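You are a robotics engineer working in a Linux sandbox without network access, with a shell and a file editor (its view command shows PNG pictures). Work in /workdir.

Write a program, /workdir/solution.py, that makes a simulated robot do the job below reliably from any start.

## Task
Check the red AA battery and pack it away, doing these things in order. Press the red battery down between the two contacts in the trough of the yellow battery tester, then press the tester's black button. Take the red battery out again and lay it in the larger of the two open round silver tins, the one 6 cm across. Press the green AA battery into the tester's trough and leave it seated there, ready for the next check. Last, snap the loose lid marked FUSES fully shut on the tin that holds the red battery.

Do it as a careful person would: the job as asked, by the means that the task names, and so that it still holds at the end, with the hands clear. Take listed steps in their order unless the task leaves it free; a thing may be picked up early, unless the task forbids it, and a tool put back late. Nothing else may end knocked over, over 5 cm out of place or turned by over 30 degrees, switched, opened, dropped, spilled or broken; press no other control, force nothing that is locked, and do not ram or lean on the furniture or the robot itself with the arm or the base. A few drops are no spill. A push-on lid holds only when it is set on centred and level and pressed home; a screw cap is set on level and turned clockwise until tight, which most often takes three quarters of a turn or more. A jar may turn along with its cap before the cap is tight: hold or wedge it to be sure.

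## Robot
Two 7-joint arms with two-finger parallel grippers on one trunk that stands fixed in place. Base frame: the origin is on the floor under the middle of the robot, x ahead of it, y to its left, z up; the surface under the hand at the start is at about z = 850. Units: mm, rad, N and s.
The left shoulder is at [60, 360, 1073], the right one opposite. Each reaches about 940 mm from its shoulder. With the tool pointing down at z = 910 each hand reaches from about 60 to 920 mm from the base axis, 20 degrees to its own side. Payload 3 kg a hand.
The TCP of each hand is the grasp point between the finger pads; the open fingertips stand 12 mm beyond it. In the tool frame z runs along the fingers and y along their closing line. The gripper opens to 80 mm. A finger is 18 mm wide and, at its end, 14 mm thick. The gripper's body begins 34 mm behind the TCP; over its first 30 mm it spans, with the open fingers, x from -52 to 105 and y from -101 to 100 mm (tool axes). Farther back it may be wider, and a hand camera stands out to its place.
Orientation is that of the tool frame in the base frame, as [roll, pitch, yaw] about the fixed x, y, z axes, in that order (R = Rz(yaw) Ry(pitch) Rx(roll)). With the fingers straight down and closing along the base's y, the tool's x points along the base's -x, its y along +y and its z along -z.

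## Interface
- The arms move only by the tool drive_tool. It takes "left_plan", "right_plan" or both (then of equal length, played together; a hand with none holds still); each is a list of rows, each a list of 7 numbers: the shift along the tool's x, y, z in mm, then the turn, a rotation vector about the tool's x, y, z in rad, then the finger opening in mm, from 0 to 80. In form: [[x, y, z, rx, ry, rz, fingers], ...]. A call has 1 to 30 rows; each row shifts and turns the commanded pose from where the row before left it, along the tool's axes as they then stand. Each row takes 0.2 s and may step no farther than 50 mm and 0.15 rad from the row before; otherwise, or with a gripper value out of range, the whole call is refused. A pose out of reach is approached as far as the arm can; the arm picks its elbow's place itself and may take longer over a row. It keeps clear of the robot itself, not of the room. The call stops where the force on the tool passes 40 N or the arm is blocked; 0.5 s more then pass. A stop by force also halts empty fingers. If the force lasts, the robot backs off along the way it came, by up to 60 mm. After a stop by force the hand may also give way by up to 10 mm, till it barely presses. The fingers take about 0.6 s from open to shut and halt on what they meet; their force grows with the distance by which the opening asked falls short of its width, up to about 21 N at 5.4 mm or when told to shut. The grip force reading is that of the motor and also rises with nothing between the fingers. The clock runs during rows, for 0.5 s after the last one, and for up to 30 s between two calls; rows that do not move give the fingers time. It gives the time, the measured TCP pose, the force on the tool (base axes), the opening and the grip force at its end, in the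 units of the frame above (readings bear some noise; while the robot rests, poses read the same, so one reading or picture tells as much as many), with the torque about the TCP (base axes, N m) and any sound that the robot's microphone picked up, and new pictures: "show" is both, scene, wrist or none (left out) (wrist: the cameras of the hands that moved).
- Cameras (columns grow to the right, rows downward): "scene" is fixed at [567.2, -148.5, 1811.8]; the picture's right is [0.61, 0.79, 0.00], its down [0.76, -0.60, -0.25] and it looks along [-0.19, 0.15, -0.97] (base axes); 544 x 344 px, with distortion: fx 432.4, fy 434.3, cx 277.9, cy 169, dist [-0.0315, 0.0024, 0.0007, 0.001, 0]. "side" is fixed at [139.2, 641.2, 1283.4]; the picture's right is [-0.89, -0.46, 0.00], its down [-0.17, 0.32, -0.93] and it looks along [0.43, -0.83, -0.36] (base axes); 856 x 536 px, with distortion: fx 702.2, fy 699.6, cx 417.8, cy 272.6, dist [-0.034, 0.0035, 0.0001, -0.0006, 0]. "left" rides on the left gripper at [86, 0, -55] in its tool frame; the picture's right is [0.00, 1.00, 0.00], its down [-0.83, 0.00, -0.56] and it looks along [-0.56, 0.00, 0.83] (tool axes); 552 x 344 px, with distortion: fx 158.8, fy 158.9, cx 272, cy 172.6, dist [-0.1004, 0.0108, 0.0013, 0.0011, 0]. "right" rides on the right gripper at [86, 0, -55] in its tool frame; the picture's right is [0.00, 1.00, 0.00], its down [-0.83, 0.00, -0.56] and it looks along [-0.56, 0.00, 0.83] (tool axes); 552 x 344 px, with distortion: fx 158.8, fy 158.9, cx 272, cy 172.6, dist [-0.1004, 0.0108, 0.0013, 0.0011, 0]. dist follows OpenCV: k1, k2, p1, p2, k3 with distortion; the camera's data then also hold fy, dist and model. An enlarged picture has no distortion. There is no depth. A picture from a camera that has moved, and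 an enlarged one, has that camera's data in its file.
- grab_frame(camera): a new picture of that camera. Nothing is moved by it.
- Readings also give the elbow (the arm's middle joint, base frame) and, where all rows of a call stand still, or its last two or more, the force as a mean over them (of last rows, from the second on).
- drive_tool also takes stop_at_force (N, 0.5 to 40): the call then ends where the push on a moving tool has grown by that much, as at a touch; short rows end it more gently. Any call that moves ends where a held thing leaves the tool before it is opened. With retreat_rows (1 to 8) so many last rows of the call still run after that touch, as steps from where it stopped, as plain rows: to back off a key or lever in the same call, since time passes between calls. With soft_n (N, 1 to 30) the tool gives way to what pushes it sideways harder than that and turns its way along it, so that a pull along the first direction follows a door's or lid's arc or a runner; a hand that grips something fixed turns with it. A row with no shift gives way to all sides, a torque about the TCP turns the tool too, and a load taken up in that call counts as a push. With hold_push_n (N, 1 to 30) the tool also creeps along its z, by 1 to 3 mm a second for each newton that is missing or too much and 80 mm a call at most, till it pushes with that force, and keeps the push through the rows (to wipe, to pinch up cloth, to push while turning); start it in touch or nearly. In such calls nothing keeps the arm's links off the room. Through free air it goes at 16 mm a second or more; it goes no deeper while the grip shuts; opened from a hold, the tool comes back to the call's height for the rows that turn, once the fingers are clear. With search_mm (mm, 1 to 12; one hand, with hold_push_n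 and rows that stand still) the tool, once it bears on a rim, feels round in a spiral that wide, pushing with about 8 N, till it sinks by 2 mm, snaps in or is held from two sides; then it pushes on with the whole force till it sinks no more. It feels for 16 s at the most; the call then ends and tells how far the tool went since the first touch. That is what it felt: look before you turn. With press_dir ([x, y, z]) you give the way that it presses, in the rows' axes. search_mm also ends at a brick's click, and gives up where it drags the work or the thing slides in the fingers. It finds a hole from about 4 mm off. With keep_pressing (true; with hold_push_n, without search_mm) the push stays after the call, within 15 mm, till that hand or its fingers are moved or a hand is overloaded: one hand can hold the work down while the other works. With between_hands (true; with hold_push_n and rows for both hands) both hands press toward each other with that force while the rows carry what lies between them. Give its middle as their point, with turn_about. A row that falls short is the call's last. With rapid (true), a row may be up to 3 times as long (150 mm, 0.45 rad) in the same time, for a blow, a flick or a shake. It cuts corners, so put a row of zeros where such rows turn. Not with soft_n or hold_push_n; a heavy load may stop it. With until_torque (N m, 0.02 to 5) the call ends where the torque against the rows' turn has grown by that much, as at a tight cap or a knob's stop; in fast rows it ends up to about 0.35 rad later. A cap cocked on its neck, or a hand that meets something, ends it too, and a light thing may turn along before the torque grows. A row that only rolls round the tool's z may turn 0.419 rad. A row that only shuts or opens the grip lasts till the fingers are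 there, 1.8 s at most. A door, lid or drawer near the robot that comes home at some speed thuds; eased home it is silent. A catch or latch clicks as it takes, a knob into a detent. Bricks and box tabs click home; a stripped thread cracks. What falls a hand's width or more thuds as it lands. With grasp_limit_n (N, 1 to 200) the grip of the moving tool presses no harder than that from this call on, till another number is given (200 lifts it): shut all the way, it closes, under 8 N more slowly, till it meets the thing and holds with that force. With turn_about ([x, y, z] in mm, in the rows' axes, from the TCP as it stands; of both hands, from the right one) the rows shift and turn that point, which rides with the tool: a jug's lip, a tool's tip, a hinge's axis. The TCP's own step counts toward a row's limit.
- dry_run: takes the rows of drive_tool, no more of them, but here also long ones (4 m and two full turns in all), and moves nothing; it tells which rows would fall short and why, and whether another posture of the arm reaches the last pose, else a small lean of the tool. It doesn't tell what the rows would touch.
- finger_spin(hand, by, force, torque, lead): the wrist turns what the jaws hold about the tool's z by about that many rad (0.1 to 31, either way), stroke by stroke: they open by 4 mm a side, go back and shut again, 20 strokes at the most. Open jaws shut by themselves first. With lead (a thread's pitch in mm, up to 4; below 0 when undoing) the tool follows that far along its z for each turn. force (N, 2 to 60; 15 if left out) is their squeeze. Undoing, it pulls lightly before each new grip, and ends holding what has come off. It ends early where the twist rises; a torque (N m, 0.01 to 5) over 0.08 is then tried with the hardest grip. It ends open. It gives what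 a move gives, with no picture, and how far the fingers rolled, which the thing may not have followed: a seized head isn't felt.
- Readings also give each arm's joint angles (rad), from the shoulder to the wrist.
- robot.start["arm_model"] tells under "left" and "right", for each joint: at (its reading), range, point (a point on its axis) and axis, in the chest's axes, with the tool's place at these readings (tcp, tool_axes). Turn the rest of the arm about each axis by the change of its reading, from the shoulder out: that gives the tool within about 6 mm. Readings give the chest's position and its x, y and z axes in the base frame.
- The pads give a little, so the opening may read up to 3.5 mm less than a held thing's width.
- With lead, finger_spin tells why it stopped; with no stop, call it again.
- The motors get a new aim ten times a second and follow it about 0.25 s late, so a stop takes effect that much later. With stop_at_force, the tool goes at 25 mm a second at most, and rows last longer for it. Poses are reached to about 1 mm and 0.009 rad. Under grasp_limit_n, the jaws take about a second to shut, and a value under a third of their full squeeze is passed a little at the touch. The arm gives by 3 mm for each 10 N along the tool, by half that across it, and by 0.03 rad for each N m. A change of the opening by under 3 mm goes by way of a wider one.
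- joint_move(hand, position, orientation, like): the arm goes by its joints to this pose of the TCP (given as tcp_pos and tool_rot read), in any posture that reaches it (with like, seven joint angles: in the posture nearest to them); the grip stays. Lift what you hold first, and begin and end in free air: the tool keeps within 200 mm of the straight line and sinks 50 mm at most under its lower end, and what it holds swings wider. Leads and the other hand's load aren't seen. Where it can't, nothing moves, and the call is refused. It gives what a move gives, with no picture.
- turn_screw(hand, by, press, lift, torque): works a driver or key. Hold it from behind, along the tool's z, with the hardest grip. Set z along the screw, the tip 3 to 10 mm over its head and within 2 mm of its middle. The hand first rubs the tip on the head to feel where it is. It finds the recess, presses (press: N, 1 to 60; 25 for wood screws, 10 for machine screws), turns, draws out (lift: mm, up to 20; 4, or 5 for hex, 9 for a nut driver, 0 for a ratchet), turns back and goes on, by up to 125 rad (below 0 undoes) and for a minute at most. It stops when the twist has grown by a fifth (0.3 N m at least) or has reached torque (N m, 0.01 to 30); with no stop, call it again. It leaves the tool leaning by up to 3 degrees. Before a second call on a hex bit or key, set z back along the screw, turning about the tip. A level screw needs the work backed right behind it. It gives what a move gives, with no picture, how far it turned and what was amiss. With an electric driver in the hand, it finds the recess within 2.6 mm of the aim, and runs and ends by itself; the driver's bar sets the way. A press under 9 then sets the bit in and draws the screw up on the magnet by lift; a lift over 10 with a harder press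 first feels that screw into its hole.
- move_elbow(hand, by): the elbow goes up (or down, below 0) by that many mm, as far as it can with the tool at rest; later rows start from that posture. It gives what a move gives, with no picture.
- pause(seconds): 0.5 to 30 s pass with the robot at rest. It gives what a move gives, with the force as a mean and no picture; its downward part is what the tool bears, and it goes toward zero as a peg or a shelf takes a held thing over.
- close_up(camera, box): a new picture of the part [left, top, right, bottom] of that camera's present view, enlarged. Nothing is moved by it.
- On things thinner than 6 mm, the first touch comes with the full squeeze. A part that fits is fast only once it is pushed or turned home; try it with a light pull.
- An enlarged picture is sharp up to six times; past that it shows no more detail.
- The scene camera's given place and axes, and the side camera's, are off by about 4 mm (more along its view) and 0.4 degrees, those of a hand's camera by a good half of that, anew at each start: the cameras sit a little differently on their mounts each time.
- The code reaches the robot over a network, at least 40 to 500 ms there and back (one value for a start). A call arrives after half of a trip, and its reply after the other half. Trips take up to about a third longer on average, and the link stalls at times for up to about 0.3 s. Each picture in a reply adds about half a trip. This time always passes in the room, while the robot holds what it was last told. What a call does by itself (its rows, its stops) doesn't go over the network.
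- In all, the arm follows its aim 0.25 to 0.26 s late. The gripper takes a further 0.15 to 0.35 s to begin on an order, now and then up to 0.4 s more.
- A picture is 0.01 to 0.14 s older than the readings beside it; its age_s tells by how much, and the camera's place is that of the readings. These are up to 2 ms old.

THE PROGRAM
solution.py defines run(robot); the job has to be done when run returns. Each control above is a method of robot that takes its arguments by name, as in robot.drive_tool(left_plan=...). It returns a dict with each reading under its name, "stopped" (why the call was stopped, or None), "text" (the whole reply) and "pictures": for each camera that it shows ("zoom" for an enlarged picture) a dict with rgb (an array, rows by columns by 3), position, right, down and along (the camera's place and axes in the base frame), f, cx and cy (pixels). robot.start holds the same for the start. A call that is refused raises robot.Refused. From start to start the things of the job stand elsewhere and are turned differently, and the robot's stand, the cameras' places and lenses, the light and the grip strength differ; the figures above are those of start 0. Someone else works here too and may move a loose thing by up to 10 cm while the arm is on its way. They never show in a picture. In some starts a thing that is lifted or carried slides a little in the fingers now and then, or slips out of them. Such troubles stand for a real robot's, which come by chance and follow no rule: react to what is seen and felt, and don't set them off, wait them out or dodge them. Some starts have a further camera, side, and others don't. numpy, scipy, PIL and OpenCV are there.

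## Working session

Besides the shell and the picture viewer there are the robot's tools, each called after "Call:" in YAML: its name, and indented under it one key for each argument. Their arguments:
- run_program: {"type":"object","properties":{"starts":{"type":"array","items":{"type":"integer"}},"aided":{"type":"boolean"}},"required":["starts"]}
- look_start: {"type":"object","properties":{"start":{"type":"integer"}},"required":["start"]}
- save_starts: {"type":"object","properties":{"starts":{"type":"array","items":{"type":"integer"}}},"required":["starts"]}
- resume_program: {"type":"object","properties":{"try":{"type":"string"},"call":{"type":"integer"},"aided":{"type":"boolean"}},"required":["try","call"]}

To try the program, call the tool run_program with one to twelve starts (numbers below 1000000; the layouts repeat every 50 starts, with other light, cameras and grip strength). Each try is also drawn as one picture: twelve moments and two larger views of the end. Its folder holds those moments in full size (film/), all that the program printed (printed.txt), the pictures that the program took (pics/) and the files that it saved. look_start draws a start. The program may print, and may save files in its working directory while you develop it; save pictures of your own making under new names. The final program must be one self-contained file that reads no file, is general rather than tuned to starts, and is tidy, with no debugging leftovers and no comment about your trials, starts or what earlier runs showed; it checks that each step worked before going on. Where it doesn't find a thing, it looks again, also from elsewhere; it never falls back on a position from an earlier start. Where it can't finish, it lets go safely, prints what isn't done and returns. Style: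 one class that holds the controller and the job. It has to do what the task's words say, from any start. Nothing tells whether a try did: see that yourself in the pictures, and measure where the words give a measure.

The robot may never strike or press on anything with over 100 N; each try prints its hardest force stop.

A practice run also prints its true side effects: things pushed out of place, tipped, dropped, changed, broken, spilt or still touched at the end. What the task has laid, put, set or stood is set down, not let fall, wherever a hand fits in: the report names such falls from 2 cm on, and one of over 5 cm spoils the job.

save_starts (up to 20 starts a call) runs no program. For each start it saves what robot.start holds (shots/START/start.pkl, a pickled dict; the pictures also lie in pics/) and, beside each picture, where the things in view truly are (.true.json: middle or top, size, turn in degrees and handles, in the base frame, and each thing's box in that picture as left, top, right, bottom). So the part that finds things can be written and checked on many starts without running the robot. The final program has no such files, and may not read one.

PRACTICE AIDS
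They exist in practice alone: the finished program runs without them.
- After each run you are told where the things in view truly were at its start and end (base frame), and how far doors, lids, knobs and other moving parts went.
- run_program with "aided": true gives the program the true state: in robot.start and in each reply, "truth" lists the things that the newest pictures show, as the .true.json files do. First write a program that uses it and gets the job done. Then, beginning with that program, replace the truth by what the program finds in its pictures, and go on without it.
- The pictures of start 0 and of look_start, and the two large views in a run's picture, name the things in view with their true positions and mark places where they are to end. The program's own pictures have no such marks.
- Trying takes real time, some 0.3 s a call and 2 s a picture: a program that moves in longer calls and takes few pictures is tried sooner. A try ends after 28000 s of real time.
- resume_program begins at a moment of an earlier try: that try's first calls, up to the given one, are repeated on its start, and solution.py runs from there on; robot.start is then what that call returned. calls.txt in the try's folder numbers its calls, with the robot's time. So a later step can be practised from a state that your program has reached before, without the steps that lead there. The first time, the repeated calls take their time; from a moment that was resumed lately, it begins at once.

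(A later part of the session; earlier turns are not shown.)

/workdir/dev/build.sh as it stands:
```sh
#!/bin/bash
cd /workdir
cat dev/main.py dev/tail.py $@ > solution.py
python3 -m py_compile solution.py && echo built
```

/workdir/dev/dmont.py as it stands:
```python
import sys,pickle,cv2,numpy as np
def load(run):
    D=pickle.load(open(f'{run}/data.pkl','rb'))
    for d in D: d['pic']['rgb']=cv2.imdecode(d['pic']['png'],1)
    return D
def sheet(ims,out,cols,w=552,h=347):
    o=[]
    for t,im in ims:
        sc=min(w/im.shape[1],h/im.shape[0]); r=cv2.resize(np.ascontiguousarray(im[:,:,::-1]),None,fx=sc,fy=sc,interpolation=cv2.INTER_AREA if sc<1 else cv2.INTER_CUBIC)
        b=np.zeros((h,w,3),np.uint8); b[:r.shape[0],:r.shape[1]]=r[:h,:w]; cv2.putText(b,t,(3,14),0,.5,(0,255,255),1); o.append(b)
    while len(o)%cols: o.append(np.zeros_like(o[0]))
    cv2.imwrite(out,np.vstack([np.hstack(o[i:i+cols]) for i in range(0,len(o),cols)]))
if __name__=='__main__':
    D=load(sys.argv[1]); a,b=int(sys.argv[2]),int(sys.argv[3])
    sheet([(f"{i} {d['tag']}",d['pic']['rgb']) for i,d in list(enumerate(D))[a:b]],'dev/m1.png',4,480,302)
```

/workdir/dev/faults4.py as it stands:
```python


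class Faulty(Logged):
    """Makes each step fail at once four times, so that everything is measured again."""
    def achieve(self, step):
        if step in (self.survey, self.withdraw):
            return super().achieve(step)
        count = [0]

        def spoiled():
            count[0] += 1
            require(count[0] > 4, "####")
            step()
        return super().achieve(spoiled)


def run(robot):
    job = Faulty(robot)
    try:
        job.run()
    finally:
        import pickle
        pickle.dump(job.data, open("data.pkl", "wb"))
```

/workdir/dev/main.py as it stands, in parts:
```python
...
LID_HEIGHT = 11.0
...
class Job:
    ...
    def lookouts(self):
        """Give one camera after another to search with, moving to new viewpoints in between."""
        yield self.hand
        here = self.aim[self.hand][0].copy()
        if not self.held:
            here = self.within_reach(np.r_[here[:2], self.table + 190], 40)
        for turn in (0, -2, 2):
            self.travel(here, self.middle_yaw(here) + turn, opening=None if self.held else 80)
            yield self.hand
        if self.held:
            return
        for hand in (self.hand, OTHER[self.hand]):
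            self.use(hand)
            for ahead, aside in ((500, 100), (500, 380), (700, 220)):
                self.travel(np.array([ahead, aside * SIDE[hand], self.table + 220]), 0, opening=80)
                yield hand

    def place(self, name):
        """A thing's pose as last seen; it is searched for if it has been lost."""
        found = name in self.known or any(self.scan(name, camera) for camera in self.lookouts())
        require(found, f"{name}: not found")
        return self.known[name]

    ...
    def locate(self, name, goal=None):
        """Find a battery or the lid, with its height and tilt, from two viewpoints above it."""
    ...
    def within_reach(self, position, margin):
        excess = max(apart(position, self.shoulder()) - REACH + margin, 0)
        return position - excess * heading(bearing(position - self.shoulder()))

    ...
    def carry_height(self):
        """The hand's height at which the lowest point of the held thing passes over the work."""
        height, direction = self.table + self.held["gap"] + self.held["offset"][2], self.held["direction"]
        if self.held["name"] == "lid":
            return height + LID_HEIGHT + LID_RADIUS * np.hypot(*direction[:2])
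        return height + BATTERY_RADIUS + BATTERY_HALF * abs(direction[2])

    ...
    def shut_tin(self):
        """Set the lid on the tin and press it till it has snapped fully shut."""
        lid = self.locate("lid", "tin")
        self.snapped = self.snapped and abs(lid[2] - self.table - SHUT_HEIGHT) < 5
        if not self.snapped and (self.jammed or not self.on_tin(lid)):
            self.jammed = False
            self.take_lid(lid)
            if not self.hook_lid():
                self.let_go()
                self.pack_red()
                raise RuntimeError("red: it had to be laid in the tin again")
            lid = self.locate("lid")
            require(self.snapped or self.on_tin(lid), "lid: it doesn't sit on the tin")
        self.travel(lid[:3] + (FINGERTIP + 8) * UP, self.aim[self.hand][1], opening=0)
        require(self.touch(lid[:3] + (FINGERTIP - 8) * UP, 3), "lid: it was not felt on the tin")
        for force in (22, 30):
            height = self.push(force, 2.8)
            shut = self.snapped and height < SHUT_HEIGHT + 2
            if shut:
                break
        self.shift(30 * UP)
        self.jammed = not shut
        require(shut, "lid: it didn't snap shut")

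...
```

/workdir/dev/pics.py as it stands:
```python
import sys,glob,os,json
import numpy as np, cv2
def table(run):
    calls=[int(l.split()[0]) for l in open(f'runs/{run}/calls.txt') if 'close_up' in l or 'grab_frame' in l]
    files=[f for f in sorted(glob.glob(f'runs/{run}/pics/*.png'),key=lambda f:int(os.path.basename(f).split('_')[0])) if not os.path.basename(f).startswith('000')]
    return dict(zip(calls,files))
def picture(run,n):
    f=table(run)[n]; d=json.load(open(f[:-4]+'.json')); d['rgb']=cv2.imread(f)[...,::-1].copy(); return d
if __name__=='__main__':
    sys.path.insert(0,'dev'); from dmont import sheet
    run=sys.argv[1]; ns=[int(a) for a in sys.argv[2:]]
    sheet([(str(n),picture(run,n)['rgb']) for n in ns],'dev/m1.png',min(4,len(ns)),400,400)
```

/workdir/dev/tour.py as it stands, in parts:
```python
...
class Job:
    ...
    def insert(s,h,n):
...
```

```bash
cd /workdir; grep -n "shut_tin\|tin: not" runs/030_start222/log.txt | grep -v "calibrate\|err " | sed -n '1,60p' | cut -c1-150 | tail -32; n=$(grep -m1 "hook_lid>approach>place" runs/030_start222/log.txt | awk '{print $1}'); echo $n; grep -n "grab_frame" runs/030_start222/calls.txt | tail -16 | head -4
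```

```text
275:232 t314.6 r spoiled>shut_tin>hook_lid>approach>place>lookouts>travel>move>drive rows21 [640.6, -260.0, 863.4] F [0.1, 0.9, 0.3] w 62.3 
276:234    sight spoiled>shut_tin>hook_lid>approach>place>scan tin afresh right NONE at [ 636.5 -253.5  865.1] 0.26 
277:235    sight spoiled>shut_tin>hook_lid>approach>place>scan tin afresh right NONE at [ 546.5 -406.5  865.1] -1 
278:236 t322.7 r spoiled>shut_tin>hook_lid>approach>place>lookouts>travel>move>drive rows30 [640.3, -259.1, 911.0] F [0.2, 0.6, -0.7] w 62.3 
279:237 t324.4 r spoiled>shut_tin>hook_lid>approach>place>lookouts>travel>move>drive rows5 [640.3, -259.3, 863.6] F [-1.3, 0.3, 0.3] w 62.3 
280:239    sight spoiled>shut_tin>hook_lid>approach>place>scan tin afresh right NONE at [ 647.  -259.5  865.1] 0.28 
281:240    sight spoiled>shut_tin>hook_lid>approach>place>scan tin afresh right NONE at [ 573.5 -183.   865.1] -1 
282:!!!! RuntimeError('tin: not found')
289:246 t340.9 r spoiled>shut_tin>locate>travel>move>drive rows3 [699.2, -277.8, 952.5] F [0.3, 0.5, -0.3] w 80.0 
291:247    sight spoiled>shut_tin>locate lid afresh  [ 640.51 -260.3   861.07   -0.     -0.02    1.     -0.  ] 0.89 dT [ 0.51 -0.3   5.07]
292:248 t342.5 r spoiled>shut_tin>locate>travel>move>drive rows3 [690.6, -223.1, 950.9] F [-0.2, 0.0, 0.1] w 80.0 
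293:249    sight spoiled>shut_tin>locate lid   [ 640.32 -259.53  861.48    0.01    0.      1.     -0.  ] 1.0 dT [0.32 0.47 5.48]
295:250 t344.3 r spoiled>shut_tin>take_lid>travel>move>drive rows4 [641.1, -259.7, 910.8] F [-0.6, 0.1, -0.2] w 80.0 
296:251    sight spoiled>shut_tin>take_lid>refresh lid   [ 641.45 -259.74  859.81   -0.     -0.      1.      0.29] 0.98 dT [1.45 0.26 3.81]
297:252 t349.7 r spoiled>shut_tin>take_lid>touch>drive rows21 [640.1, -260.0, 862.4] F [-0.8, -0.8, 0.2] w 80.0 TOUCH 21
298:253 t351.5 r spoiled>shut_tin>take_lid>grasp>fingers>drive rows1 [640.1, -259.7, 862.4] F [-0.6, 0.2, 0.1] w 62.7 
300:255    sight spoiled>shut_tin>hook_lid>approach>place>scan tin afresh right NONE at [ 633.5 -261.   865.1] 0.35 
301:256    sight spoiled>shut_tin>hook_lid>approach>place>scan tin afresh right NONE at [729.5  -4.5 865.1] -1 
302:257    sight spoiled>shut_tin>hook_lid>approach>place>scan tin afresh right NONE at [668.   79.5 865.1] -1 
303:258    sight spoiled>shut_tin>hook_lid>approach>place>scan tin afresh right NONE at [755.  112.5 865.1] -1 
304:259    sight spoiled>shut_tin>hook_lid>approach>place>scan tin afresh right NONE at [603.5 -58.5 865.1] -1 
305:260 t356.7 r spoiled>shut_tin>hook_lid>approach>place>lookouts>travel>move>drive rows13 [640.7, -259.6, 862.8] F [-0.2, 0.1, 0.4] w 62.7 
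306:262    sight spoiled>shut_tin>hook_lid>approach>place>scan tin afresh right NONE at [ 636.5 -264.   865.1] 0.3 
307:263    sight spoiled>shut_tin>hook_lid>approach>place>scan tin afresh right NONE at [ 519.5 -123.   865.1] 0.45 
308:264    sight spoiled>shut_tin>hook_lid>approach>place>scan tin afresh right NONE at [ 546.5 -193.5  865.1] 0.43 
309:265    sight spoiled>shut_tin>hook_lid>approach>place>scan tin afresh right NONE at [ 599.  -145.5  865.1] 0.32 
310:266 t363.5 r spoiled>shut_tin>hook_lid>approach>place>lookouts>travel>move>drive rows21 [640.9, -258.9, 864.0] F [0.3, -0.4, 2.3] w 62.7 
312:268    sight spoiled>shut_tin>hook_lid>approach>place>scan tin afresh right NONE at [ 636.5 -255.   865.1] 0.29 
313:269    sight spoiled>shut_tin>hook_lid>approach>place>scan tin afresh right NONE at [ 545.  -409.5  865.1] -1 
314:270    sight spoiled>shut_tin>hook_lid>approach>place>scan tin afresh right NONE at [ 551.  -354.   865.1] -1 
315:271 t371.7 r spoiled>shut_tin>hook_lid>approach>place>lookouts>travel>move>drive rows30 [640.1, -259.2, 910.2] F [-0.4, 0.3, -0.9] w 62.7 
316:272 t373.3 r spoiled>shut_tin>hook_lid>approach>place>lookouts>travel>move>drive rows5 [639.8, -259.3, 863.2] F [-0.1, -0.3, 3.6] w 62.7 
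221
220:220 302.8 s grab_frame
227:227 308.0 s grab_frame
233:233 314.7 s grab_frame
238:238 324.5 s grab_frame
```

```bash
cd /workdir; python3 - <<'E'
s=open('dev/main.py').read()
def rep(a,b):
    global s
    assert s.count(a)==1,(s.count(a),a)
    s=s.replace(a,b)
rep('''        here = self.aim[self.hand][0].copy()
        if not self.held:
            here = self.within_reach(np.r_[here[:2], self.table + 190], 40)
''','''        height = self.carry_height() if self.held else self.table + 190
        here = self.within_reach(np.r_[self.aim[self.hand][0][:2], height], 40)
''')
rep('''        lid = self.locate("lid", "tin")
        self.snapped = self.snapped''','''        if "tin" not in self.known and self.locate("lid")[2] < self.table + LID_HEIGHT + 2.5:
            self.place("tin")
        lid = self.locate("lid", "tin")
        self.snapped = self.snapped''')
open('dev/main.py','w').write(s)
E
dev/build.sh dev/faults4.py; grep -n "def shut_tin" -A32 dev/main.py
```

```text
built
1028:    def shut_tin(self):
1029-        """Set the lid on the tin and press it till it has snapped fully shut."""
1030-        if "tin" not in self.known and self.locate("lid")[2] < self.table + LID_HEIGHT + 2.5:
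1031-            self.place("tin")
1032-        lid = self.locate("lid", "tin")
1033-        self.snapped = self.snapped and abs(lid[2] - self.table - SHUT_HEIGHT) < 5
1034-        if not self.snapped and (self.jammed or not self.on_tin(lid)):
1035-            self.jammed = False
1036-            self.take_lid(lid)
1037-            if not self.hook_lid():
1038-                self.let_go()
1039-                self.pack_red()
1040-                raise RuntimeError("red: it had to be laid in the tin again")
1041-            lid = self.locate("lid")
1042-            require(self.snapped or self.on_tin(lid), "lid: it doesn't sit on the tin")
1043-        self.travel(lid[:3] + (FINGERTIP + 8) * UP, self.aim[self.hand][1], opening=0)
1044-        require(self.touch(lid[:3] + (FINGERTIP - 8) * UP, 3), "lid: it was not felt on the tin")
1045-        for force in (22, 30):
1046-            height = self.push(force, 2.8)
1047-            shut = self.snapped and height < SHUT_HEIGHT + 2
1048-            if shut:
1049-                break
1050-        self.shift(30 * UP)
1051-        self.jammed = not shut
1052-        require(shut, "lid: it didn't snap shut")
1053-
1054-    def confirm_green(self):
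1055-        """See that the green battery is still seated."""
1056-        if not self.is_seated(self.locate("green")):
1057-            self.seat("green")
1058-
1059-    # ---------------------------------------------------------------- the job
1060-
```

Call:
run_program:
  starts: [222,227]
  aided: true

```text
start 222: the program ran to its end; ended at 349 s after 263 calls; force stops 0; side effects: none; picture: runs/031_start222/film.png
truly, at the start (base frame, mm): aa battery middle [647.0, 140.0, 857.0], turned 63.0 degrees; cell tester trough top [661.0, 20.0, 862.0], turned -90.0 degrees; cell tester test button middle [715.0, -11.0, 876.0], slid to -0.0 (shut 0.0, open 5.0); fuse tin middle [532.0, -167.0, 862.0], turned 167.0 degrees; aa battery middle [568.0, -62.0, 857.0], turned 120.0 degrees; fuse tin lid middle [640.0, -260.0, 856.0], turned -90.0 degrees; cell tester middle [694.0, 20.0, 862.0], turned -90.0 degrees; aa battery middle [787.0, 300.0, 857.0], turned -82.0 degrees; kitchen scale tare button middle [814.0, -55.0, 869.0], slid to -0.0 (shut 0.0, open 2.0); silver disc tin middle [887.0, -478.0, 871.0], turned -90.0 degrees; pick-up magnet middle [790.0, -130.0, 872.0], turned -90.0 degrees
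truly, at the end (base frame, mm): aa battery middle [536.0, -164.0, 861.0], turned 89.0 degrees; cell tester trough top [663.0, 18.0, 862.0], turned -89.0 degrees; cell tester test button middle [718.0, -12.0, 876.0], slid to -0.0 (shut 0.0, open 5.0); fuse tin middle [539.0, -164.0, 862.0], turned 166.0 degrees; aa battery middle [665.0, 21.0, 869.0], turned 91.0 degrees; paint brush middle [630.0, 700.0, 788.0], turned -86.0 degrees
truly, parts that move: cell tester test button slides from 0 (shut) to 5 (open) mm: -0 at the start, -0 to 5 on the way, -0 at the end; kitchen scale tare button slides from 0 (shut) to 2 (open) mm: -0 at the start, -0 to -0 on the way, -0 at the end; cell tester spring contact slides from 0 (shut) to 1 (open) mm: -0 at the start, -0 to 0.2 on the way, -0 at the end; cell tester plunger contact slides from 0 (shut) to 7 (open) mm: 0 at the start, 0 to 5.2 on the way, 0 at the end; blue binder clip jaw turns from 0 (shut) to 38 (open) degrees: -0 at the start, -0 to -0 on the way, -0 at the end
Setback: ####
Setback: ####
Setback: ####
Setback: ####
Done: seat the red battery in the tester and press the button
Setback: ####
Setback: ####
Setback: ####
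Setback: ####
Done: lay the red battery in the large tin
Setback: ####
Setback: ####
Setback: ####
Setback: ####
Done: seat the green battery in the tester
Setback: ####
Setback: ####
Setback: ####
Setback: ####
Done: snap the lid shut on the tin
Setback: ####
Setback: ####
Setback: ####
Setback: ####
Done: confirm that the green battery is still seated

start 227: the program ran to its end; ended at 360 s after 256 calls; force stops 0; side effects: none; picture: runs/031_start227/film.png
truly, at the start (base frame, mm): aa battery middle [544.0, 270.0, 857.0], turned -156.0 degrees; cell tester trough top [561.0, 20.0, 862.0], turned -90.0 degrees; cell tester test button middle [615.0, -11.0, 876.0], slid to -0.0 (shut 0.0, open 5.0); fuse tin middle [575.0, -84.0, 862.0], turned 39.0 degrees; aa battery middle [480.0, -60.0, 857.0], turned -90.0 degrees; cell tester spring contact middle [561.0, 50.0, 869.0], slid to -0.0 (shut 0.0, open 1.0); fuse tin lid middle [540.0, -260.0, 856.0], turned -90.0 degrees; cell tester middle [594.0, 20.0, 862.0], turned -90.0 degrees; aa battery middle [687.0, 300.0, 857.0], turned -82.0 degrees; kitchen scale tare button middle [714.0, -55.0, 869.0], slid to -0.0 (shut 0.0, open 2.0); pick-up magnet middle [690.0, -130.0, 872.0], turned -90.0 degrees; kitchen scale middle [800.0, 0.0, 859.0], turned -90.0 degrees; screw tin lid middle [830.0, 325.0, 867.0], turned -90.0 degrees; steel parts dish middle [875.0, 185.0, 871.0], turned -90.0 degrees; screw tin middle [830.0, 325.0, 861.0], turned -90.0 degrees; silver disc tin middle [787.0, -478.0, 871.0], turned -90.0 degrees
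truly, at the end (base frame, mm): aa battery middle [575.0, -91.0, 861.0], turned 88.0 degrees; cell tester trough top [562.0, 19.0, 862.0], turned -90.0 degrees; cell tester test button middle [615.0, -12.0, 876.0], slid to -0.0 (shut 0.0, open 5.0); fuse tin middle [578.0, -92.0, 862.0], turned 37.0 degrees; aa battery middle [562.0, 20.0, 869.0], turned -91.0 degrees; paint brush middle [530.0, 700.0, 788.0], turned -86.0 degrees; glass bowl middle [749.0, -684.0, 890.0], turned -90.0 degrees
truly, parts that move: cell tester test button slides from 0 (shut) to 5 (open) mm: -0 at the start, -0 to 5 on the way, -0 at the end; cell tester spring contact slides from 0 (shut) to 1 (open) mm: -0 at the start, -0 to 0.2 on the way, -0 at the end; kitchen scale tare button slides from 0 (shut) to 2 (open) mm: -0 at the start, -0 to -0 on the way, -0 at the end; cell tester plunger contact slides from 0 (shut) to 7 (open) mm: 0 at the start, 0 to 5.2 on the way, 0 at the end; top right parts cabinet drawer slides from 0 (shut) to 125 (open) mm: 0 at the start, 0 to 0 on the way, 0 at the end; blue binder clip jaw turns from 0 (shut) to 38 (open) degrees: -0 at the start, -0 to -0 on the way, -0 at the end
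Setback: ####
Setback: ####
Setback: ####
Setback: ####
Done: seat the red battery in the tester and press the button
Setback: ####
Setback: ####
Setback: ####
Setback: ####
Done: lay the red battery in the large tin
Setback: ####
Setback: ####
Setback: ####
Setback: ####
Done: seat the green battery in the tester
Setback: ####
Setback: ####
Setback: ####
Setback: ####
Done: snap the lid shut on the tin
Setback: ####
Setback: ####
Setback: ####
Setback: ####
Done: confirm that the green battery is still seated
```

```bash
cd /workdir; python3 - <<'E'
s=open('dev/main.py').read()
a='''        if "tin" not in self.known and self.locate("lid")[2] < self.table + LID_HEIGHT + 2.5:
            self.place("tin")
'''
b='''        if "tin" not in self.known and self.locate("lid")[2] < self.table + LID_HEIGHT + 2.5:
            # The tin is searched for first, since the held lid hides much of the camera's field.
            self.place("tin")
'''
assert s.count(a)==1
open('dev/main.py','w').write(s.replace(a,b))
E
cp dev/main.py solution.py; cp dev/main.py dev/main_v4.py; python3 -m py_compile solution.py; grep -n "truth\|open(\|pickle\|import \|^class \|print(" solution.py; echo; grep -n "^ *#" solution.py | grep -v -- "-----"; awk 'length>112' solution.py | wc -l; wc -l solution.py
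```

```text
13:import cv2
14:import numpy as np
15:from scipy.ndimage import gaussian_filter, gaussian_filter1d, map_coordinates, maximum_filter
16:from scipy.optimize import least_squares
17:from scipy.spatial.transform import Rotation
117:class Job:
816:                print(f"Setback while letting go: {setback}")
1084:                print(f"Setback: {setback}")
1102:            print(f"Done: {steps.pop(0)[0]}")
1104:            print(f"NOT done: {words}")

23:# The robot.
30:# Heights over the table: of the empty hand, of the looking hand, and under a carried thing.
37:# The batteries.
45:# The tester. Places are given from the dial's middle; the shelf is its flat top by the trough.
54:# The tin and its lid.
64:# For each thing: the tint it shows in, its half size, the heights at which it may lie level, the
65:# heights and tilts at which it may lie propped, the share of its outline that must be seen when
66:# level and when propped, the step in which turns are tried, and how far a fit may take its pose.
80:# The coloured patch by which a thing is first picked out: its tint, least strength and radius.
646:        # Rows are relative, so the commanded stance is tracked here and kept true to the readings.
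758:            # A battery slides toward the fingertips, so follow the line of sight back to below its place.
848:            # The fingers reach deepest in the trough's middle, and roll the battery there as they shut.
925:            # It is brought in end first, so that it wouldn't roll off the tester's edge if it fell.
966:            # It keeps to the front of the bench for as long as it can, clear of the taller things behind.
1031:            # The tin is searched for first, since the held lid hides much of the camera's field.
1077:                # What has been measured so far may be at fault, so it is all measured again.
0
1109 solution.py
```

Call:
run_program:
  starts: [30,31,32,33,34,35,36,37,38,39]

```text
start 30: the program ran to its end; ended at 247 s after 159 calls; force stops 0; side effects: none; picture: runs/032_start30/film.png
truly, at the start (base frame, mm): aa battery middle [666.0, 252.0, 857.0], turned 0.0 degrees; cell tester trough top [661.0, 70.0, 862.0], turned -90.0 degrees; cell tester test button middle [715.0, 39.0, 876.0], slid to -0.0 (shut 0.0, open 5.0); fuse tin middle [674.0, -59.0, 862.0], turned 63.0 degrees; aa battery middle [597.0, 8.0, 857.0], turned 105.0 degrees; cell tester middle [694.0, 70.0, 862.0], turned -90.0 degrees; cell tester plunger contact middle [661.0, 38.0, 869.0], slid to 0.0 (shut 0.0, open 7.0); fuse tin lid middle [640.0, -210.0, 856.0], turned -90.0 degrees; aa battery middle [787.0, 350.0, 857.0], turned -82.0 degrees; kitchen scale tare button middle [814.0, -5.0, 869.0], slid to -0.0 (shut 0.0, open 2.0); kitchen scale middle [900.0, 50.0, 859.0], turned -90.0 degrees; screw tin lid middle [930.0, 375.0, 867.0], turned -90.0 degrees; pick-up magnet middle [790.0, -80.0, 872.0], turned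 -90.0 degrees; screw tin middle [930.0, 375.0, 861.0], turned -90.0 degrees; steel parts dish middle [975.0, 235.0, 871.0], turned -90.0 degrees
truly, at the end (base frame, mm): aa battery middle [678.0, -57.0, 861.0], turned -90.0 degrees; cell tester trough top [663.0, 69.0, 862.0], turned -91.0 degrees; cell tester test button middle [717.0, 38.0, 876.0], slid to -0.0 (shut 0.0, open 5.0); fuse tin middle [679.0, -57.0, 862.0], turned 64.0 degrees; aa battery middle [664.0, 70.0, 869.0], turned 87.0 degrees; paint brush middle [630.0, 750.0, 788.0], turned -86.0 degrees
truly, parts that move: cell tester test button slides from 0 (shut) to 5 (open) mm: -0 at the start, -0 to 5 on the way, -0 at the end; cell tester plunger contact slides from 0 (shut) to 7 (open) mm: 0 at the start, 0 to 5.2 on the way, 0 at the end; kitchen scale tare button slides from 0 (shut) to 2 (open) mm: -0 at the start, -0 to -0 on the way, -0 at the end; cell tester spring contact slides from 0 (shut) to 1 (open) mm: -0 at the start, -0 to 0.2 on the way, -0 at the end
Done: seat the red battery in the tester and press the button
Done: lay the red battery in the large tin
Done: seat the green battery in the tester
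Done: snap the lid shut on the tin
Done: confirm that the green battery is still seated

start 31: the program ran to its end; ended at 256 s after 160 calls; force stops 0; side effects: none; picture: runs/032_start31/film.png
truly, at the start (base frame, mm): aa battery middle [576.0, 314.0, 857.0], turned 95.0 degrees; cell tester trough top [611.0, 70.0, 862.0], turned -90.0 degrees; cell tester test button middle [665.0, 39.0, 876.0], slid to -0.0 (shut 0.0, open 5.0); fuse tin middle [500.0, -214.0, 862.0], turned -88.0 degrees; aa battery middle [530.0, -10.0, 857.0], turned -90.0 degrees; cell tester spring contact middle [611.0, 100.0, 869.0], slid to -0.0 (shut 0.0, open 1.0); cell tester middle [644.0, 70.0, 862.0], turned -90.0 degrees; fuse tin lid middle [590.0, -210.0, 856.0], turned -90.0 degrees; kitchen scale tare button middle [764.0, -5.0, 869.0], slid to -0.0 (shut 0.0, open 2.0); pick-up magnet middle [740.0, -80.0, 872.0], turned -90.0 degrees; aa battery middle [737.0, 350.0, 857.0], turned -82.0 degrees; kitchen scale middle [850.0, 50.0, 859.0], turned -90.0 degrees
truly, at the end (base frame, mm): aa battery middle [504.0, -207.0, 861.0], turned 90.0 degrees; cell tester trough top [613.0, 69.0, 862.0], turned -90.0 degrees; cell tester test button middle [667.0, 38.0, 876.0], slid to -0.0 (shut 0.0, open 5.0); fuse tin middle [504.0, -208.0, 862.0], turned -88.0 degrees; aa battery middle [615.0, 69.0, 869.0], turned -90.0 degrees; paint brush middle [580.0, 750.0, 788.0], turned -86.0 degrees; fuse tin lid middle [504.0, -208.0, 870.0], turned -42.0 degrees
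truly, parts that move: cell tester test button slides from 0 (shut) to 5 (open) mm: -0 at the start, -0 to 5 on the way, -0 at the end; cell tester spring contact slides from 0 (shut) to 1 (open) mm: -0 at the start, -0 to 0.2 on the way, -0 at the end; kitchen scale tare button slides from 0 (shut) to 2 (open) mm: -0 at the start, -0 to -0 on the way, -0 at the end; cell tester plunger contact slides from 0 (shut) to 7 (open) mm: 0 at the start, 0 to 5.2 on the way, 0 at the end; top right parts cabinet drawer slides from 0 (shut) to 125 (open) mm: 0 at the start, 0 to 0 on the way, 0 at the end
Done: seat the red battery in the tester and press the button
Done: lay the red battery in the large tin
Done: seat the green battery in the tester
Done: snap the lid shut on the tin
Done: confirm that the green battery is still seated

start 32: the program ran to its end; ended at 224 s after 159 calls; force stops 0; side effects: none; picture: runs/032_start32/film.png
truly, at the start (base frame, mm): aa battery middle [623.0, 266.0, 857.0], turned -3.0 degrees; cell tester trough top [661.0, 70.0, 862.0], turned -90.0 degrees; cell tester test button middle [715.0, 39.0, 876.0], slid to -0.0 (shut 0.0, open 5.0); fuse tin middle [581.0, -299.0, 862.0], turned -89.0 degrees; aa battery middle [582.0, -2.0, 857.0], turned 161.0 degrees; cell tester spring contact middle [661.0, 100.0, 869.0], slid to -0.0 (shut 0.0, open 1.0); fuse tin lid middle [640.0, -210.0, 856.0], turned -90.0 degrees; cell tester middle [694.0, 70.0, 862.0], turned -90.0 degrees; kitchen scale tare button middle [814.0, -5.0, 869.0], slid to -0.0 (shut 0.0, open 2.0); pick-up magnet middle [790.0, -80.0, 872.0], turned -90.0 degrees; silver disc tin middle [887.0, -428.0, 871.0], turned -90.0 degrees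; aa battery middle [787.0, 350.0, 857.0], turned -82.0 degrees; kitchen scale middle [900.0, 50.0, 859.0], turned -90.0 degrees
truly, at the end (base frame, mm): aa battery middle [591.0, -299.0, 861.0], turned -90.0 degrees; cell tester trough top [660.0, 70.0, 862.0], turned -90.0 degrees; cell tester test button middle [714.0, 39.0, 876.0], slid to -0.0 (shut 0.0, open 5.0); fuse tin middle [590.0, -298.0, 862.0], turned -88.0 degrees; aa battery middle [662.0, 70.0, 869.0], turned 90.0 degrees; fuse tin lid middle [590.0, -298.0, 870.0], turned -100.0 degrees; paint brush middle [630.0, 750.0, 788.0], turned -86.0 degrees
truly, parts that move: cell tester test button slides from 0 (shut) to 5 (open) mm: -0 at the start, -0 to 5 on the way, -0 at the end; cell tester spring contact slides from 0 (shut) to 1 (open) mm: -0 at the start, -0 to 0.2 on the way, -0 at the end; kitchen scale tare button slides from 0 (shut) to 2 (open) mm: -0 at the start, -0 to -0 on the way, -0 at the end; cell tester plunger contact slides from 0 (shut) to 7 (open) mm: 0 at the start, 0 to 5.2 on the way, 0 at the end; blue binder clip jaw turns from 0 (shut) to 38 (open) degrees: -0 at the start, -0 to -0 on the way, -0 at the end; blue binder clip lever turns from 0 (shut) to 160 (open) degrees: -0 at the start, -0 to -0 on the way, -0 at the end
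Done: seat the red battery in the tester and press the button
Done: lay the red battery in the large tin
Done: seat the green battery in the tester
Done: snap the lid shut on the tin
Done: confirm that the green battery is still seated

start 33: the program ran to its end; ended at 258 s after 162 calls; force stops 0; side effects: none; picture: runs/032_start33/film.png
truly, at the start (base frame, mm): aa battery middle [659.0, 367.0, 857.0], turned 176.0 degrees; cell tester trough top [661.0, 120.0, 862.0], turned -90.0 degrees; cell tester test button middle [715.0, 89.0, 876.0], slid to -0.0 (shut 0.0, open 5.0); fuse tin middle [690.0, -290.0, 862.0], turned -115.0 degrees; aa battery middle [615.0, 37.0, 857.0], turned 125.0 degrees; cell tester middle [694.0, 120.0, 862.0], turned -90.0 degrees; cell tester plunger contact middle [661.0, 88.0, 869.0], slid to 0.0 (shut 0.0, open 7.0); aa battery middle [787.0, 400.0, 857.0], turned -82.0 degrees; fuse tin lid middle [640.0, -160.0, 856.0], turned -90.0 degrees; kitchen scale tare button middle [814.0, 45.0, 869.0], slid to -0.0 (shut 0.0, open 2.0); kitchen scale middle [900.0, 100.0, 859.0], turned -90.0 degrees; pick-up magnet middle [790.0, -30.0, 872.0], turned -90.0 degrees; steel parts dish middle [975.0, 285.0, 871.0], turned -90.0 degrees; screw tin lid middle [930.0, 425.0, 867.0], turned -90.0 degrees; screw tin middle [930.0, 425.0, 861.0], turned -90.0 degrees; silver disc tin middle [887.0, -378.0, 871.0], turned -90.0 degrees
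truly, at the end (base frame, mm): aa battery middle [698.0, -291.0, 861.0], turned 92.0 degrees; cell tester trough top [663.0, 121.0, 862.0], turned -90.0 degrees; cell tester test button middle [717.0, 89.0, 876.0], slid to -0.0 (shut 0.0, open 5.0); fuse tin middle [698.0, -291.0, 862.0], turned -114.0 degrees; aa battery middle [665.0, 122.0, 869.0], turned 90.0 degrees
truly, parts that move: cell tester test button slides from 0 (shut) to 5 (open) mm: -0 at the start, -0 to 5 on the way, -0 at the end; cell tester plunger contact slides from 0 (shut) to 7 (open) mm: 0 at the start, 0 to 5.2 on the way, 0 at the end; kitchen scale tare button slides from 0 (shut) to 2 (open) mm: -0 at the start, -0 to -0 on the way, -0 at the end; cell tester spring contact slides from 0 (shut) to 1 (open) mm: -0 at the start, -0 to 0.2 on the way, -0 at the end; blue binder clip jaw turns from 0 (shut) to 38 (open) degrees: -0 at the start, -0 to -0 on the way, -0 at the end; top right parts cabinet drawer slides from 0 (shut) to 125 (open) mm: 0 at the start, 0 to 0 on the way, 0 at the end; small binder clip jaw turns from 0 (shut) to 38 (open) degrees: -0 at the start, -0 to -0 on the way, -0 at the end; bend of the ribbon cable turns from -80 (shut) to 80 (open) degrees: 0 at the start, 0 to 0 on the way, 0 at the end
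Done: seat the red battery in the tester and press the button
Done: lay the red battery in the large tin
Done: seat the green battery in the tester
Done: snap the lid shut on the tin
Done: confirm that the green battery is still seated

start 34: the program ran to its end; ended at 250 s after 160 calls; force stops 0; side effects: none; picture: runs/032_start34/film.png
truly, at the start (base frame, mm): aa battery middle [647.0, 131.0, 857.0], turned -121.0 degrees; cell tester trough top [661.0, 20.0, 862.0], turned -90.0 degrees; cell tester test button middle [715.0, -11.0, 876.0], slid to -0.0 (shut 0.0, open 5.0); fuse tin middle [532.0, -144.0, 862.0], turned 89.0 degrees; aa battery middle [602.0, -66.0, 857.0], turned -136.0 degrees; fuse tin lid middle [640.0, -260.0, 856.0], turned -90.0 degrees; cell tester middle [694.0, 20.0, 862.0], turned -90.0 degrees; cell tester plunger contact middle [661.0, -12.0, 869.0], slid to 0.0 (shut 0.0, open 7.0); aa battery middle [787.0, 300.0, 857.0], turned -82.0 degrees; pick-up magnet middle [790.0, -130.0, 872.0], turned -90.0 degrees; kitchen scale tare button middle [814.0, -55.0, 869.0], slid to -0.0 (shut 0.0, open 2.0); kitchen scale middle [900.0, 0.0, 859.0], turned -90.0 degrees
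truly, at the end (base frame, mm): aa battery middle [538.0, -140.0, 861.0], turned -90.0 degrees; cell tester trough top [662.0, 20.0, 862.0], turned -90.0 degrees; cell tester test button middle [716.0, -11.0, 876.0], slid to -0.0 (shut 0.0, open 5.0); fuse tin middle [539.0, -140.0, 862.0], turned 89.0 degrees; aa battery middle [662.0, 19.0, 869.0], turned -90.0 degrees; paint brush middle [630.0, 700.0, 788.0], turned -86.0 degrees
truly, parts that move: cell tester test button slides from 0 (shut) to 5 (open) mm: -0 at the start, -0 to 5 on the way, -0 at the end; cell tester plunger contact slides from 0 (shut) to 7 (open) mm: 0 at the start, 0 to 5.2 on the way, 0 at the end; kitchen scale tare button slides from 0 (shut) to 2 (open) mm: -0 at the start, -0 to -0 on the way, -0 at the end; cell tester spring contact slides from 0 (shut) to 1 (open) mm: -0 at the start, -0 to 0.2 on the way, -0 at the end; blue binder clip jaw turns from 0 (shut) to 38 (open) degrees: -0 at the start, -0 to -0 on the way, -0 at the end
Done: seat the red battery in the tester and press the button
Done: lay the red battery in the large tin
Done: seat the green battery in the tester
Done: snap the lid shut on the tin
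Done: confirm that the green battery is still seated

start 35: the program ran to its end; ended at 229 s after 169 calls; force stops 0; side effects: none; picture: runs/032_start35/film.png
truly, at the start (base frame, mm): aa battery middle [588.0, 108.0, 857.0], turned 35.0 degrees; cell tester trough top [611.0, 20.0, 862.0], turned -90.0 degrees; cell tester test button middle [665.0, -11.0, 876.0], slid to -0.0 (shut 0.0, open 5.0); fuse tin middle [667.0, -350.0, 862.0], turned -32.0 degrees; aa battery middle [564.0, -66.0, 857.0], turned -84.0 degrees; fuse tin lid middle [590.0, -260.0, 856.0], turned -90.0 degrees; silver disc tin middle [837.0, -478.0, 871.0], turned -90.0 degrees; cell tester plunger contact middle [611.0, -12.0, 869.0], slid to 0.0 (shut 0.0, open 7.0); pick-up magnet middle [740.0, -130.0, 872.0], turned -90.0 degrees; cell tester middle [644.0, 20.0, 862.0], turned -90.0 degrees
truly, at the end (base frame, mm): aa battery middle [675.0, -351.0, 861.0], turned 90.0 degrees; cell tester trough top [613.0, 21.0, 862.0], turned -90.0 degrees; cell tester test button middle [666.0, -11.0, 876.0], slid to -0.0 (shut 0.0, open 5.0); fuse tin middle [675.0, -351.0, 862.0], turned -32.0 degrees; aa battery middle [611.0, 20.0, 869.0], turned -90.0 degrees; paint brush middle [580.0, 700.0, 788.0], turned -86.0 degrees; fuse tin lid middle [674.0, -351.0, 871.0], turned -100.0 degrees
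truly, parts that move: cell tester test button slides from 0 (shut) to 5 (open) mm: -0 at the start, -0 to 5 on the way, -0 at the end; cell tester plunger contact slides from 0 (shut) to 7 (open) mm: 0 at the start, 0 to 5.2 on the way, 0 at the end; cell tester spring contact slides from 0 (shut) to 1 (open) mm: -0 at the start, -0 to 0.2 on the way, -0 at the end; kitchen scale tare button slides from 0 (shut) to 2 (open) mm: -0 at the start, -0 to -0 on the way, -0 at the end; bend of the ribbon cable turns from -80 (shut) to 80 (open) degrees: 0 at the start, 0 to 0 on the way, 0 at the end; blue binder clip jaw turns from 0 (shut) to 38 (open) degrees: -0 at the start, -0 to -0 on the way, -0 at the end; blue binder clip lever turns from 0 (shut) to 160 (open) degrees: -0 at the start, -0 to -0 on the way, -0 at the end; blue binder clip lever turns from 0 (shut) to 160 (open) degrees: -0 at the start, -0 to -0 on the way, -0 at the end
Done: seat the red battery in the tester and press the button
Done: lay the red battery in the large tin
Done: seat the green battery in the tester
Done: snap the lid shut on the tin
Done: confirm that the green battery is still seated

start 36: the program ran to its end; ended at 211 s after 158 calls; force stops 0; side effects: none; picture: runs/032_start36/film.png
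truly, at the start (base frame, mm): aa battery middle [532.0, 216.0, 857.0], turned 124.0 degrees; cell tester trough top [561.0, 120.0, 862.0], turned -90.0 degrees; cell tester test button middle [615.0, 89.0, 876.0], slid to -0.0 (shut 0.0, open 5.0); fuse tin middle [595.0, -46.0, 862.0], turned -125.0 degrees; aa battery middle [465.0, 24.0, 857.0], turned -141.0 degrees; aa battery middle [687.0, 400.0, 857.0], turned -82.0 degrees; cell tester middle [594.0, 120.0, 862.0], turned -90.0 degrees; cell tester plunger contact middle [561.0, 88.0, 869.0], slid to 0.0 (shut 0.0, open 7.0); fuse tin lid middle [540.0, -160.0, 856.0], turned -90.0 degrees; screw tin lid middle [830.0, 425.0, 867.0], turned -90.0 degrees; screw tin middle [830.0, 425.0, 861.0], turned -90.0 degrees; silver disc tin middle [787.0, -378.0, 871.0], turned -90.0 degrees; steel parts dish middle [875.0, 285.0, 871.0], turned -90.0 degrees; kitchen scale tare button middle [714.0, 45.0, 869.0], slid to -0.0 (shut 0.0, open 2.0); kitchen scale middle [800.0, 100.0, 859.0], turned -90.0 degrees; pick-up magnet middle [690.0, -30.0, 872.0], turned -90.0 degrees
truly, at the end (base frame, mm): aa battery middle [599.0, -51.0, 861.0], turned 91.0 degrees; cell tester trough top [562.0, 118.0, 862.0], turned -90.0 degrees; cell tester test button middle [615.0, 87.0, 876.0], slid to -0.0 (shut 0.0, open 5.0); fuse tin middle [601.0, -51.0, 862.0], turned -124.0 degrees; aa battery middle [562.0, 118.0, 869.0], turned -89.0 degrees; paint brush middle [530.0, 800.0, 788.0], turned -86.0 degrees; aa battery middle [687.0, 400.0, 857.0], turned -82.0 degrees; glass bowl middle [749.0, -584.0, 890.0], turned -90.0 degrees
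truly, parts that move: cell tester test button slides from 0 (shut) to 5 (open) mm: -0 at the start, -0 to 5 on the way, -0 at the end; cell tester plunger contact slides from 0 (shut) to 7 (open) mm: 0 at the start, 0 to 5.2 on the way, 0 at the end; kitchen scale tare button slides from 0 (shut) to 2 (open) mm: -0 at the start, -0 to -0 on the way, -0 at the end; cell tester spring contact slides from 0 (shut) to 1 (open) mm: -0 at the start, -0 to 0.2 on the way, -0 at the end; blue binder clip jaw turns from 0 (shut) to 38 (open) degrees: -0 at the start, -0 to -0 on the way, -0 at the end; blue binder clip lever turns from 0 (shut) to 160 (open) degrees: -0 at the start, -0 to -0 on the way, -0 at the end
Done: seat the red battery in the tester and press the button
Setback: red: slipped out of the fingers
Done: lay the red battery in the large tin
Done: seat the green battery in the tester
Done: snap the lid shut on the tin
Done: confirm that the green battery is still seated

start 37: the program ran to its end; ended at 282 s after 209 calls; force stops 0; side effects: none; picture: runs/032_start37/film.png
truly, at the start (base frame, mm): aa battery middle [537.0, 166.0, 857.0], turned -7.0 degrees; cell tester trough top [561.0, 20.0, 862.0], turned -90.0 degrees; cell tester test button middle [615.0, -11.0, 876.0], slid to -0.0 (shut 0.0, open 5.0); fuse tin middle [449.0, -339.0, 862.0], turned 108.0 degrees; aa battery middle [465.0, -68.0, 857.0], turned 138.0 degrees; cell tester middle [594.0, 20.0, 862.0], turned -90.0 degrees; cell tester plunger contact middle [561.0, -12.0, 869.0], slid to 0.0 (shut 0.0, open 7.0); kitchen scale tare button middle [714.0, -55.0, 869.0], slid to -0.0 (shut 0.0, open 2.0); kitchen scale middle [800.0, 0.0, 859.0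], turned -90.0 degrees; aa battery middle [687.0, 300.0, 857.0], turned -82.0 degrees; pick-up magnet middle [690.0, -130.0, 872.0], turned -90.0 degrees; fuse tin lid middle [540.0, -260.0, 856.0], turned -90.0 degrees; steel parts dish middle [875.0, 185.0, 871.0], turned -90.0 degrees; screw tin lid middle [830.0, 325.0, 867.0], turned -90.0 degrees; screw tin middle [830.0, 325.0, 861.0], turned -90.0 degrees
truly, at the end (base frame, mm): aa battery middle [458.0, -341.0, 861.0], turned -94.0 degrees; cell tester trough top [562.0, 20.0, 862.0], turned -90.0 degrees; cell tester test button middle [616.0, -12.0, 876.0], slid to -0.0 (shut 0.0, open 5.0); fuse tin middle [460.0, -340.0, 862.0], turned 107.0 degrees; aa battery middle [564.0, 20.0, 869.0], turned 90.0 degrees; fuse tin lid middle [460.0, -341.0, 871.0], turned -99.0 degrees; paint brush middle [530.0, 700.0, 788.0], turned -86.0 degrees; glass bowl middle [749.0, -684.0, 890.0], turned -90.0 degrees
truly, parts that move: cell tester test button slides from 0 (shut) to 5 (open) mm: -0 at the start, -0 to 5 on the way, -0 at the end; cell tester plunger contact slides from 0 (shut) to 7 (open) mm: 0 at the start, 0 to 5.2 on the way, 0 at the end; kitchen scale tare button slides from 0 (shut) to 2 (open) mm: -0 at the start, -0 to -0 on the way, -0 at the end; cell tester spring contact slides from 0 (shut) to 1 (open) mm: -0 at the start, -0 to 0.2 on the way, -0 at the end; small binder clip jaw turns from 0 (shut) to 38 (open) degrees: -0 at the start, -0 to -0 on the way, -0 at the end
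Setback: red: slipped out of the fingers
Done: seat the red battery in the tester and press the button
Setback: red: slipped out of the fingers
Setback: red: it has been moved
Done: lay the red battery in the large tin
Done: seat the green battery in the tester
Done: snap the lid shut on the tin
Done: confirm that the green battery is still seated

start 38: the program ran to its end; ended at 517 s after 276 calls; force stops 0; side effects: cell on the floor; picture: runs/032_start38/film.png
truly, at the start (base frame, mm): aa battery middle [657.0, 194.0, 857.0], turned -109.0 degrees; cell tester trough top [661.0, 20.0, 862.0], turned -90.0 degrees; cell tester test button middle [715.0, -11.0, 876.0], slid to -0.0 (shut 0.0, open 5.0); fuse tin middle [730.0, -248.0, 862.0], turned -141.0 degrees; aa battery middle [595.0, -51.0, 857.0], turned -82.0 degrees; fuse tin lid middle [640.0, -260.0, 856.0], turned -90.0 degrees; cell tester spring contact middle [661.0, 50.0, 869.0], slid to -0.0 (shut 0.0, open 1.0); aa battery middle [787.0, 300.0, 857.0], turned -82.0 degrees; cell tester middle [694.0, 20.0, 862.0], turned -90.0 degrees; pick-up magnet middle [790.0, -130.0, 872.0], turned -90.0 degrees; screw tin lid middle [930.0, 325.0, 867.0], turned -90.0 degrees; silver disc tin middle [887.0, -478.0, 871.0], turned -90.0 degrees
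truly, at the end (base frame, mm): aa battery middle [730.0, -248.0, 861.0], turned -89.0 degrees; cell tester trough top [662.0, 20.0, 862.0], turned -90.0 degrees; cell tester test button middle [716.0, -11.0, 876.0], slid to -0.0 (shut 0.0, open 5.0); fuse tin middle [732.0, -247.0, 862.0], turned -136.0 degrees; aa battery middle [377.0, -147.0, 7.0], turned -66.0 degrees; paint brush middle [630.0, 700.0, 788.0], turned -86.0 degrees
truly, parts that move: cell tester test button slides from 0 (shut) to 5 (open) mm: -0 at the start, -0 to 5 on the way, -0 at the end; cell tester spring contact slides from 0 (shut) to 1 (open) mm: -0 at the start, -0 to 0.2 on the way, -0 at the end; cell tester plunger contact slides from 0 (shut) to 7 (open) mm: 0 at the start, 0 to 5.2 on the way, 0 at the end; kitchen scale tare button slides from 0 (shut) to 2 (open) mm: -0 at the start, -0 to -0 on the way, -0 at the end
Done: seat the red battery in the tester and press the button
Done: lay the red battery in the large tin
Setback: green: it has been moved
Setback: green: not seen clearly
Setback: green: not found
Setback: green: not found
Setback: green: not found
Setback: green: not found
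Setback: green: not found
Setback: green: not found
NOT done: seat the green battery in the tester
NOT done: snap the lid shut on the tin
NOT done: confirm that the green battery is still seated

start 39: the program ran to its end; ended at 229 s after 160 calls; force stops 0; side effects: none; picture: runs/032_start39/film.png
truly, at the start (base frame, mm): aa battery middle [599.0, 212.0, 857.0], turned 26.0 degrees; cell tester trough top [611.0, 20.0, 862.0], turned -90.0 degrees; cell tester test button middle [665.0, -11.0, 876.0], slid to -0.0 (shut 0.0, open 5.0); fuse tin middle [486.0, -328.0, 862.0], turned 29.0 degrees; aa battery middle [549.0, -43.0, 857.0], turned 41.0 degrees; cell tester middle [644.0, 20.0, 862.0], turned -90.0 degrees; fuse tin lid middle [590.0, -260.0, 856.0], turned -90.0 degrees; cell tester plunger contact middle [611.0, -12.0, 869.0], slid to 0.0 (shut 0.0, open 7.0); kitchen scale tare button middle [764.0, -55.0, 869.0], slid to -0.0 (shut 0.0, open 2.0); kitchen scale middle [850.0, 0.0, 859.0], turned -90.0 degrees; aa battery middle [737.0, 300.0, 857.0], turned -82.0 degrees; pick-up magnet middle [740.0, -130.0, 872.0], turned -90.0 degrees; silver disc tin middle [837.0, -478.0, 871.0], turned -90.0 degrees; steel parts dish middle [925.0, 185.0, 871.0], turned -90.0 degrees; screw tin lid middle [880.0, 325.0, 867.0], turned -90.0 degrees; screw tin middle [880.0, 325.0, 861.0], turned -90.0 degrees
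truly, at the end (base frame, mm): aa battery middle [490.0, -329.0, 861.0], turned -91.0 degrees; cell tester trough top [613.0, 20.0, 862.0], turned -90.0 degrees; cell tester test button middle [667.0, -11.0, 876.0], slid to -0.0 (shut 0.0, open 5.0); fuse tin middle [492.0, -329.0, 862.0], turned 28.0 degrees; aa battery middle [615.0, 19.0, 869.0], turned 90.0 degrees; fuse tin lid middle [492.0, -329.0, 871.0], turned -97.0 degrees; paint brush middle [580.0, 700.0, 788.0], turned -86.0 degrees
truly, parts that move: cell tester test button slides from 0 (shut) to 5 (open) mm: -0 at the start, -0 to 5 on the way, -0 at the end; cell tester plunger contact slides from 0 (shut) to 7 (open) mm: 0 at the start, 0 to 5.2 on the way, 0 at the end; kitchen scale tare button slides from 0 (shut) to 2 (open) mm: -0 at the start, -0 to -0 on the way, -0 at the end; cell tester spring contact slides from 0 (shut) to 1 (open) mm: -0 at the start, -0 to 0.2 on the way, -0 at the end; blue binder clip jaw turns from 0 (shut) to 38 (open) degrees: -0 at the start, -0 to -0 on the way, -0 at the end
Done: seat the red battery in the tester and press the button
Done: lay the red battery in the large tin
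Done: seat the green battery in the tester
Done: snap the lid shut on the tin
Done: confirm that the green battery is still seated
```

```bash
cd /workdir; grep -n "" runs/032_start38/calls.txt | sed -n 92,122p | cut -c1-200; ls runs/032_start38/film; cat runs/032_start38/printed.txt | head -5
```

```text
92:92 156.3 s close_up
93:93 157.8 s drive_tool
94:94 158.1 s close_up
95:95 159.7 s drive_tool
96:96 163.1 s drive_tool
97:97 164.4 s drive_tool
98:98 166.3 s drive_tool
99:99 168.0 s drive_tool
100:100 171.3 s drive_tool
101:101 171.7 s close_up
102:102 174.6 s drive_tool
103:103 174.9 s close_up
104:104 175.6 s close_up
105:105 178.2 s drive_tool
106:106 178.6 s close_up
107:107 181.3 s drive_tool
108:108 181.7 s close_up
109:109 185.2 s drive_tool
110:110 185.6 s close_up
111:111 187.1 s drive_tool
112:112 187.4 s grab_frame
113:113 189.6 s drive_tool
114:114 189.9 s grab_frame
115:115 194.3 s drive_tool
116:116 194.6 s grab_frame
117:117 201.8 s drive_tool
118:118 202.2 s grab_frame
119:119 203.1 s close_up
120:120 209.3 s drive_tool
121:121 209.6 s close_up
122:122 212.2 s drive_tool
00_0s.png
01_23s.png
02_52s.png
03_76s.png
04_101s.png
05_131s.png
06_166s.png
07_213s.png
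08_268s.png
09_333s.png
10_418s.png
11_517s.png
Done: seat the red battery in the tester and press the button
Done: lay the red battery in the large tin
Setback: green: it has been moved
Setback: green: not seen clearly
Setback: green: not found
```

```bash
cd /workdir; python3 - <<'E'
import sys; sys.path.insert(0,'dev')
import pics
from dmont import sheet
T=pics.table('032_start38')
ns=[n for n in T if 101<=n<=123]
sheet([(str(n),pics.picture('032_start38',n)['rgb']) for n in ns[:12]],'dev/m1.png',4,400,260)
for n in ns[:12]: print(n,pics.picture('032_start38',n)['position'])
E
```

```text
101 [704.9, -282.1, 1005.1]
103 [695.9, -226.6, 1004.2]
104 [695.9, -226.7, 1004.3]
106 [580.7, -91.9, 1004.5]
108 [552.8, -43.1, 1003.0]
110 [606.4, -136.7, 962.8]
112 [605.7, -136.5, 977.6]
114 [571.3, -131.4, 1093.7]
116 [527.8, 2.9, 1094.4]
118 [679.5, -37.6, 1093.7]
119 [679.5, -37.7, 1093.8]
121 [682.8, -43.4, 1002.8]
```

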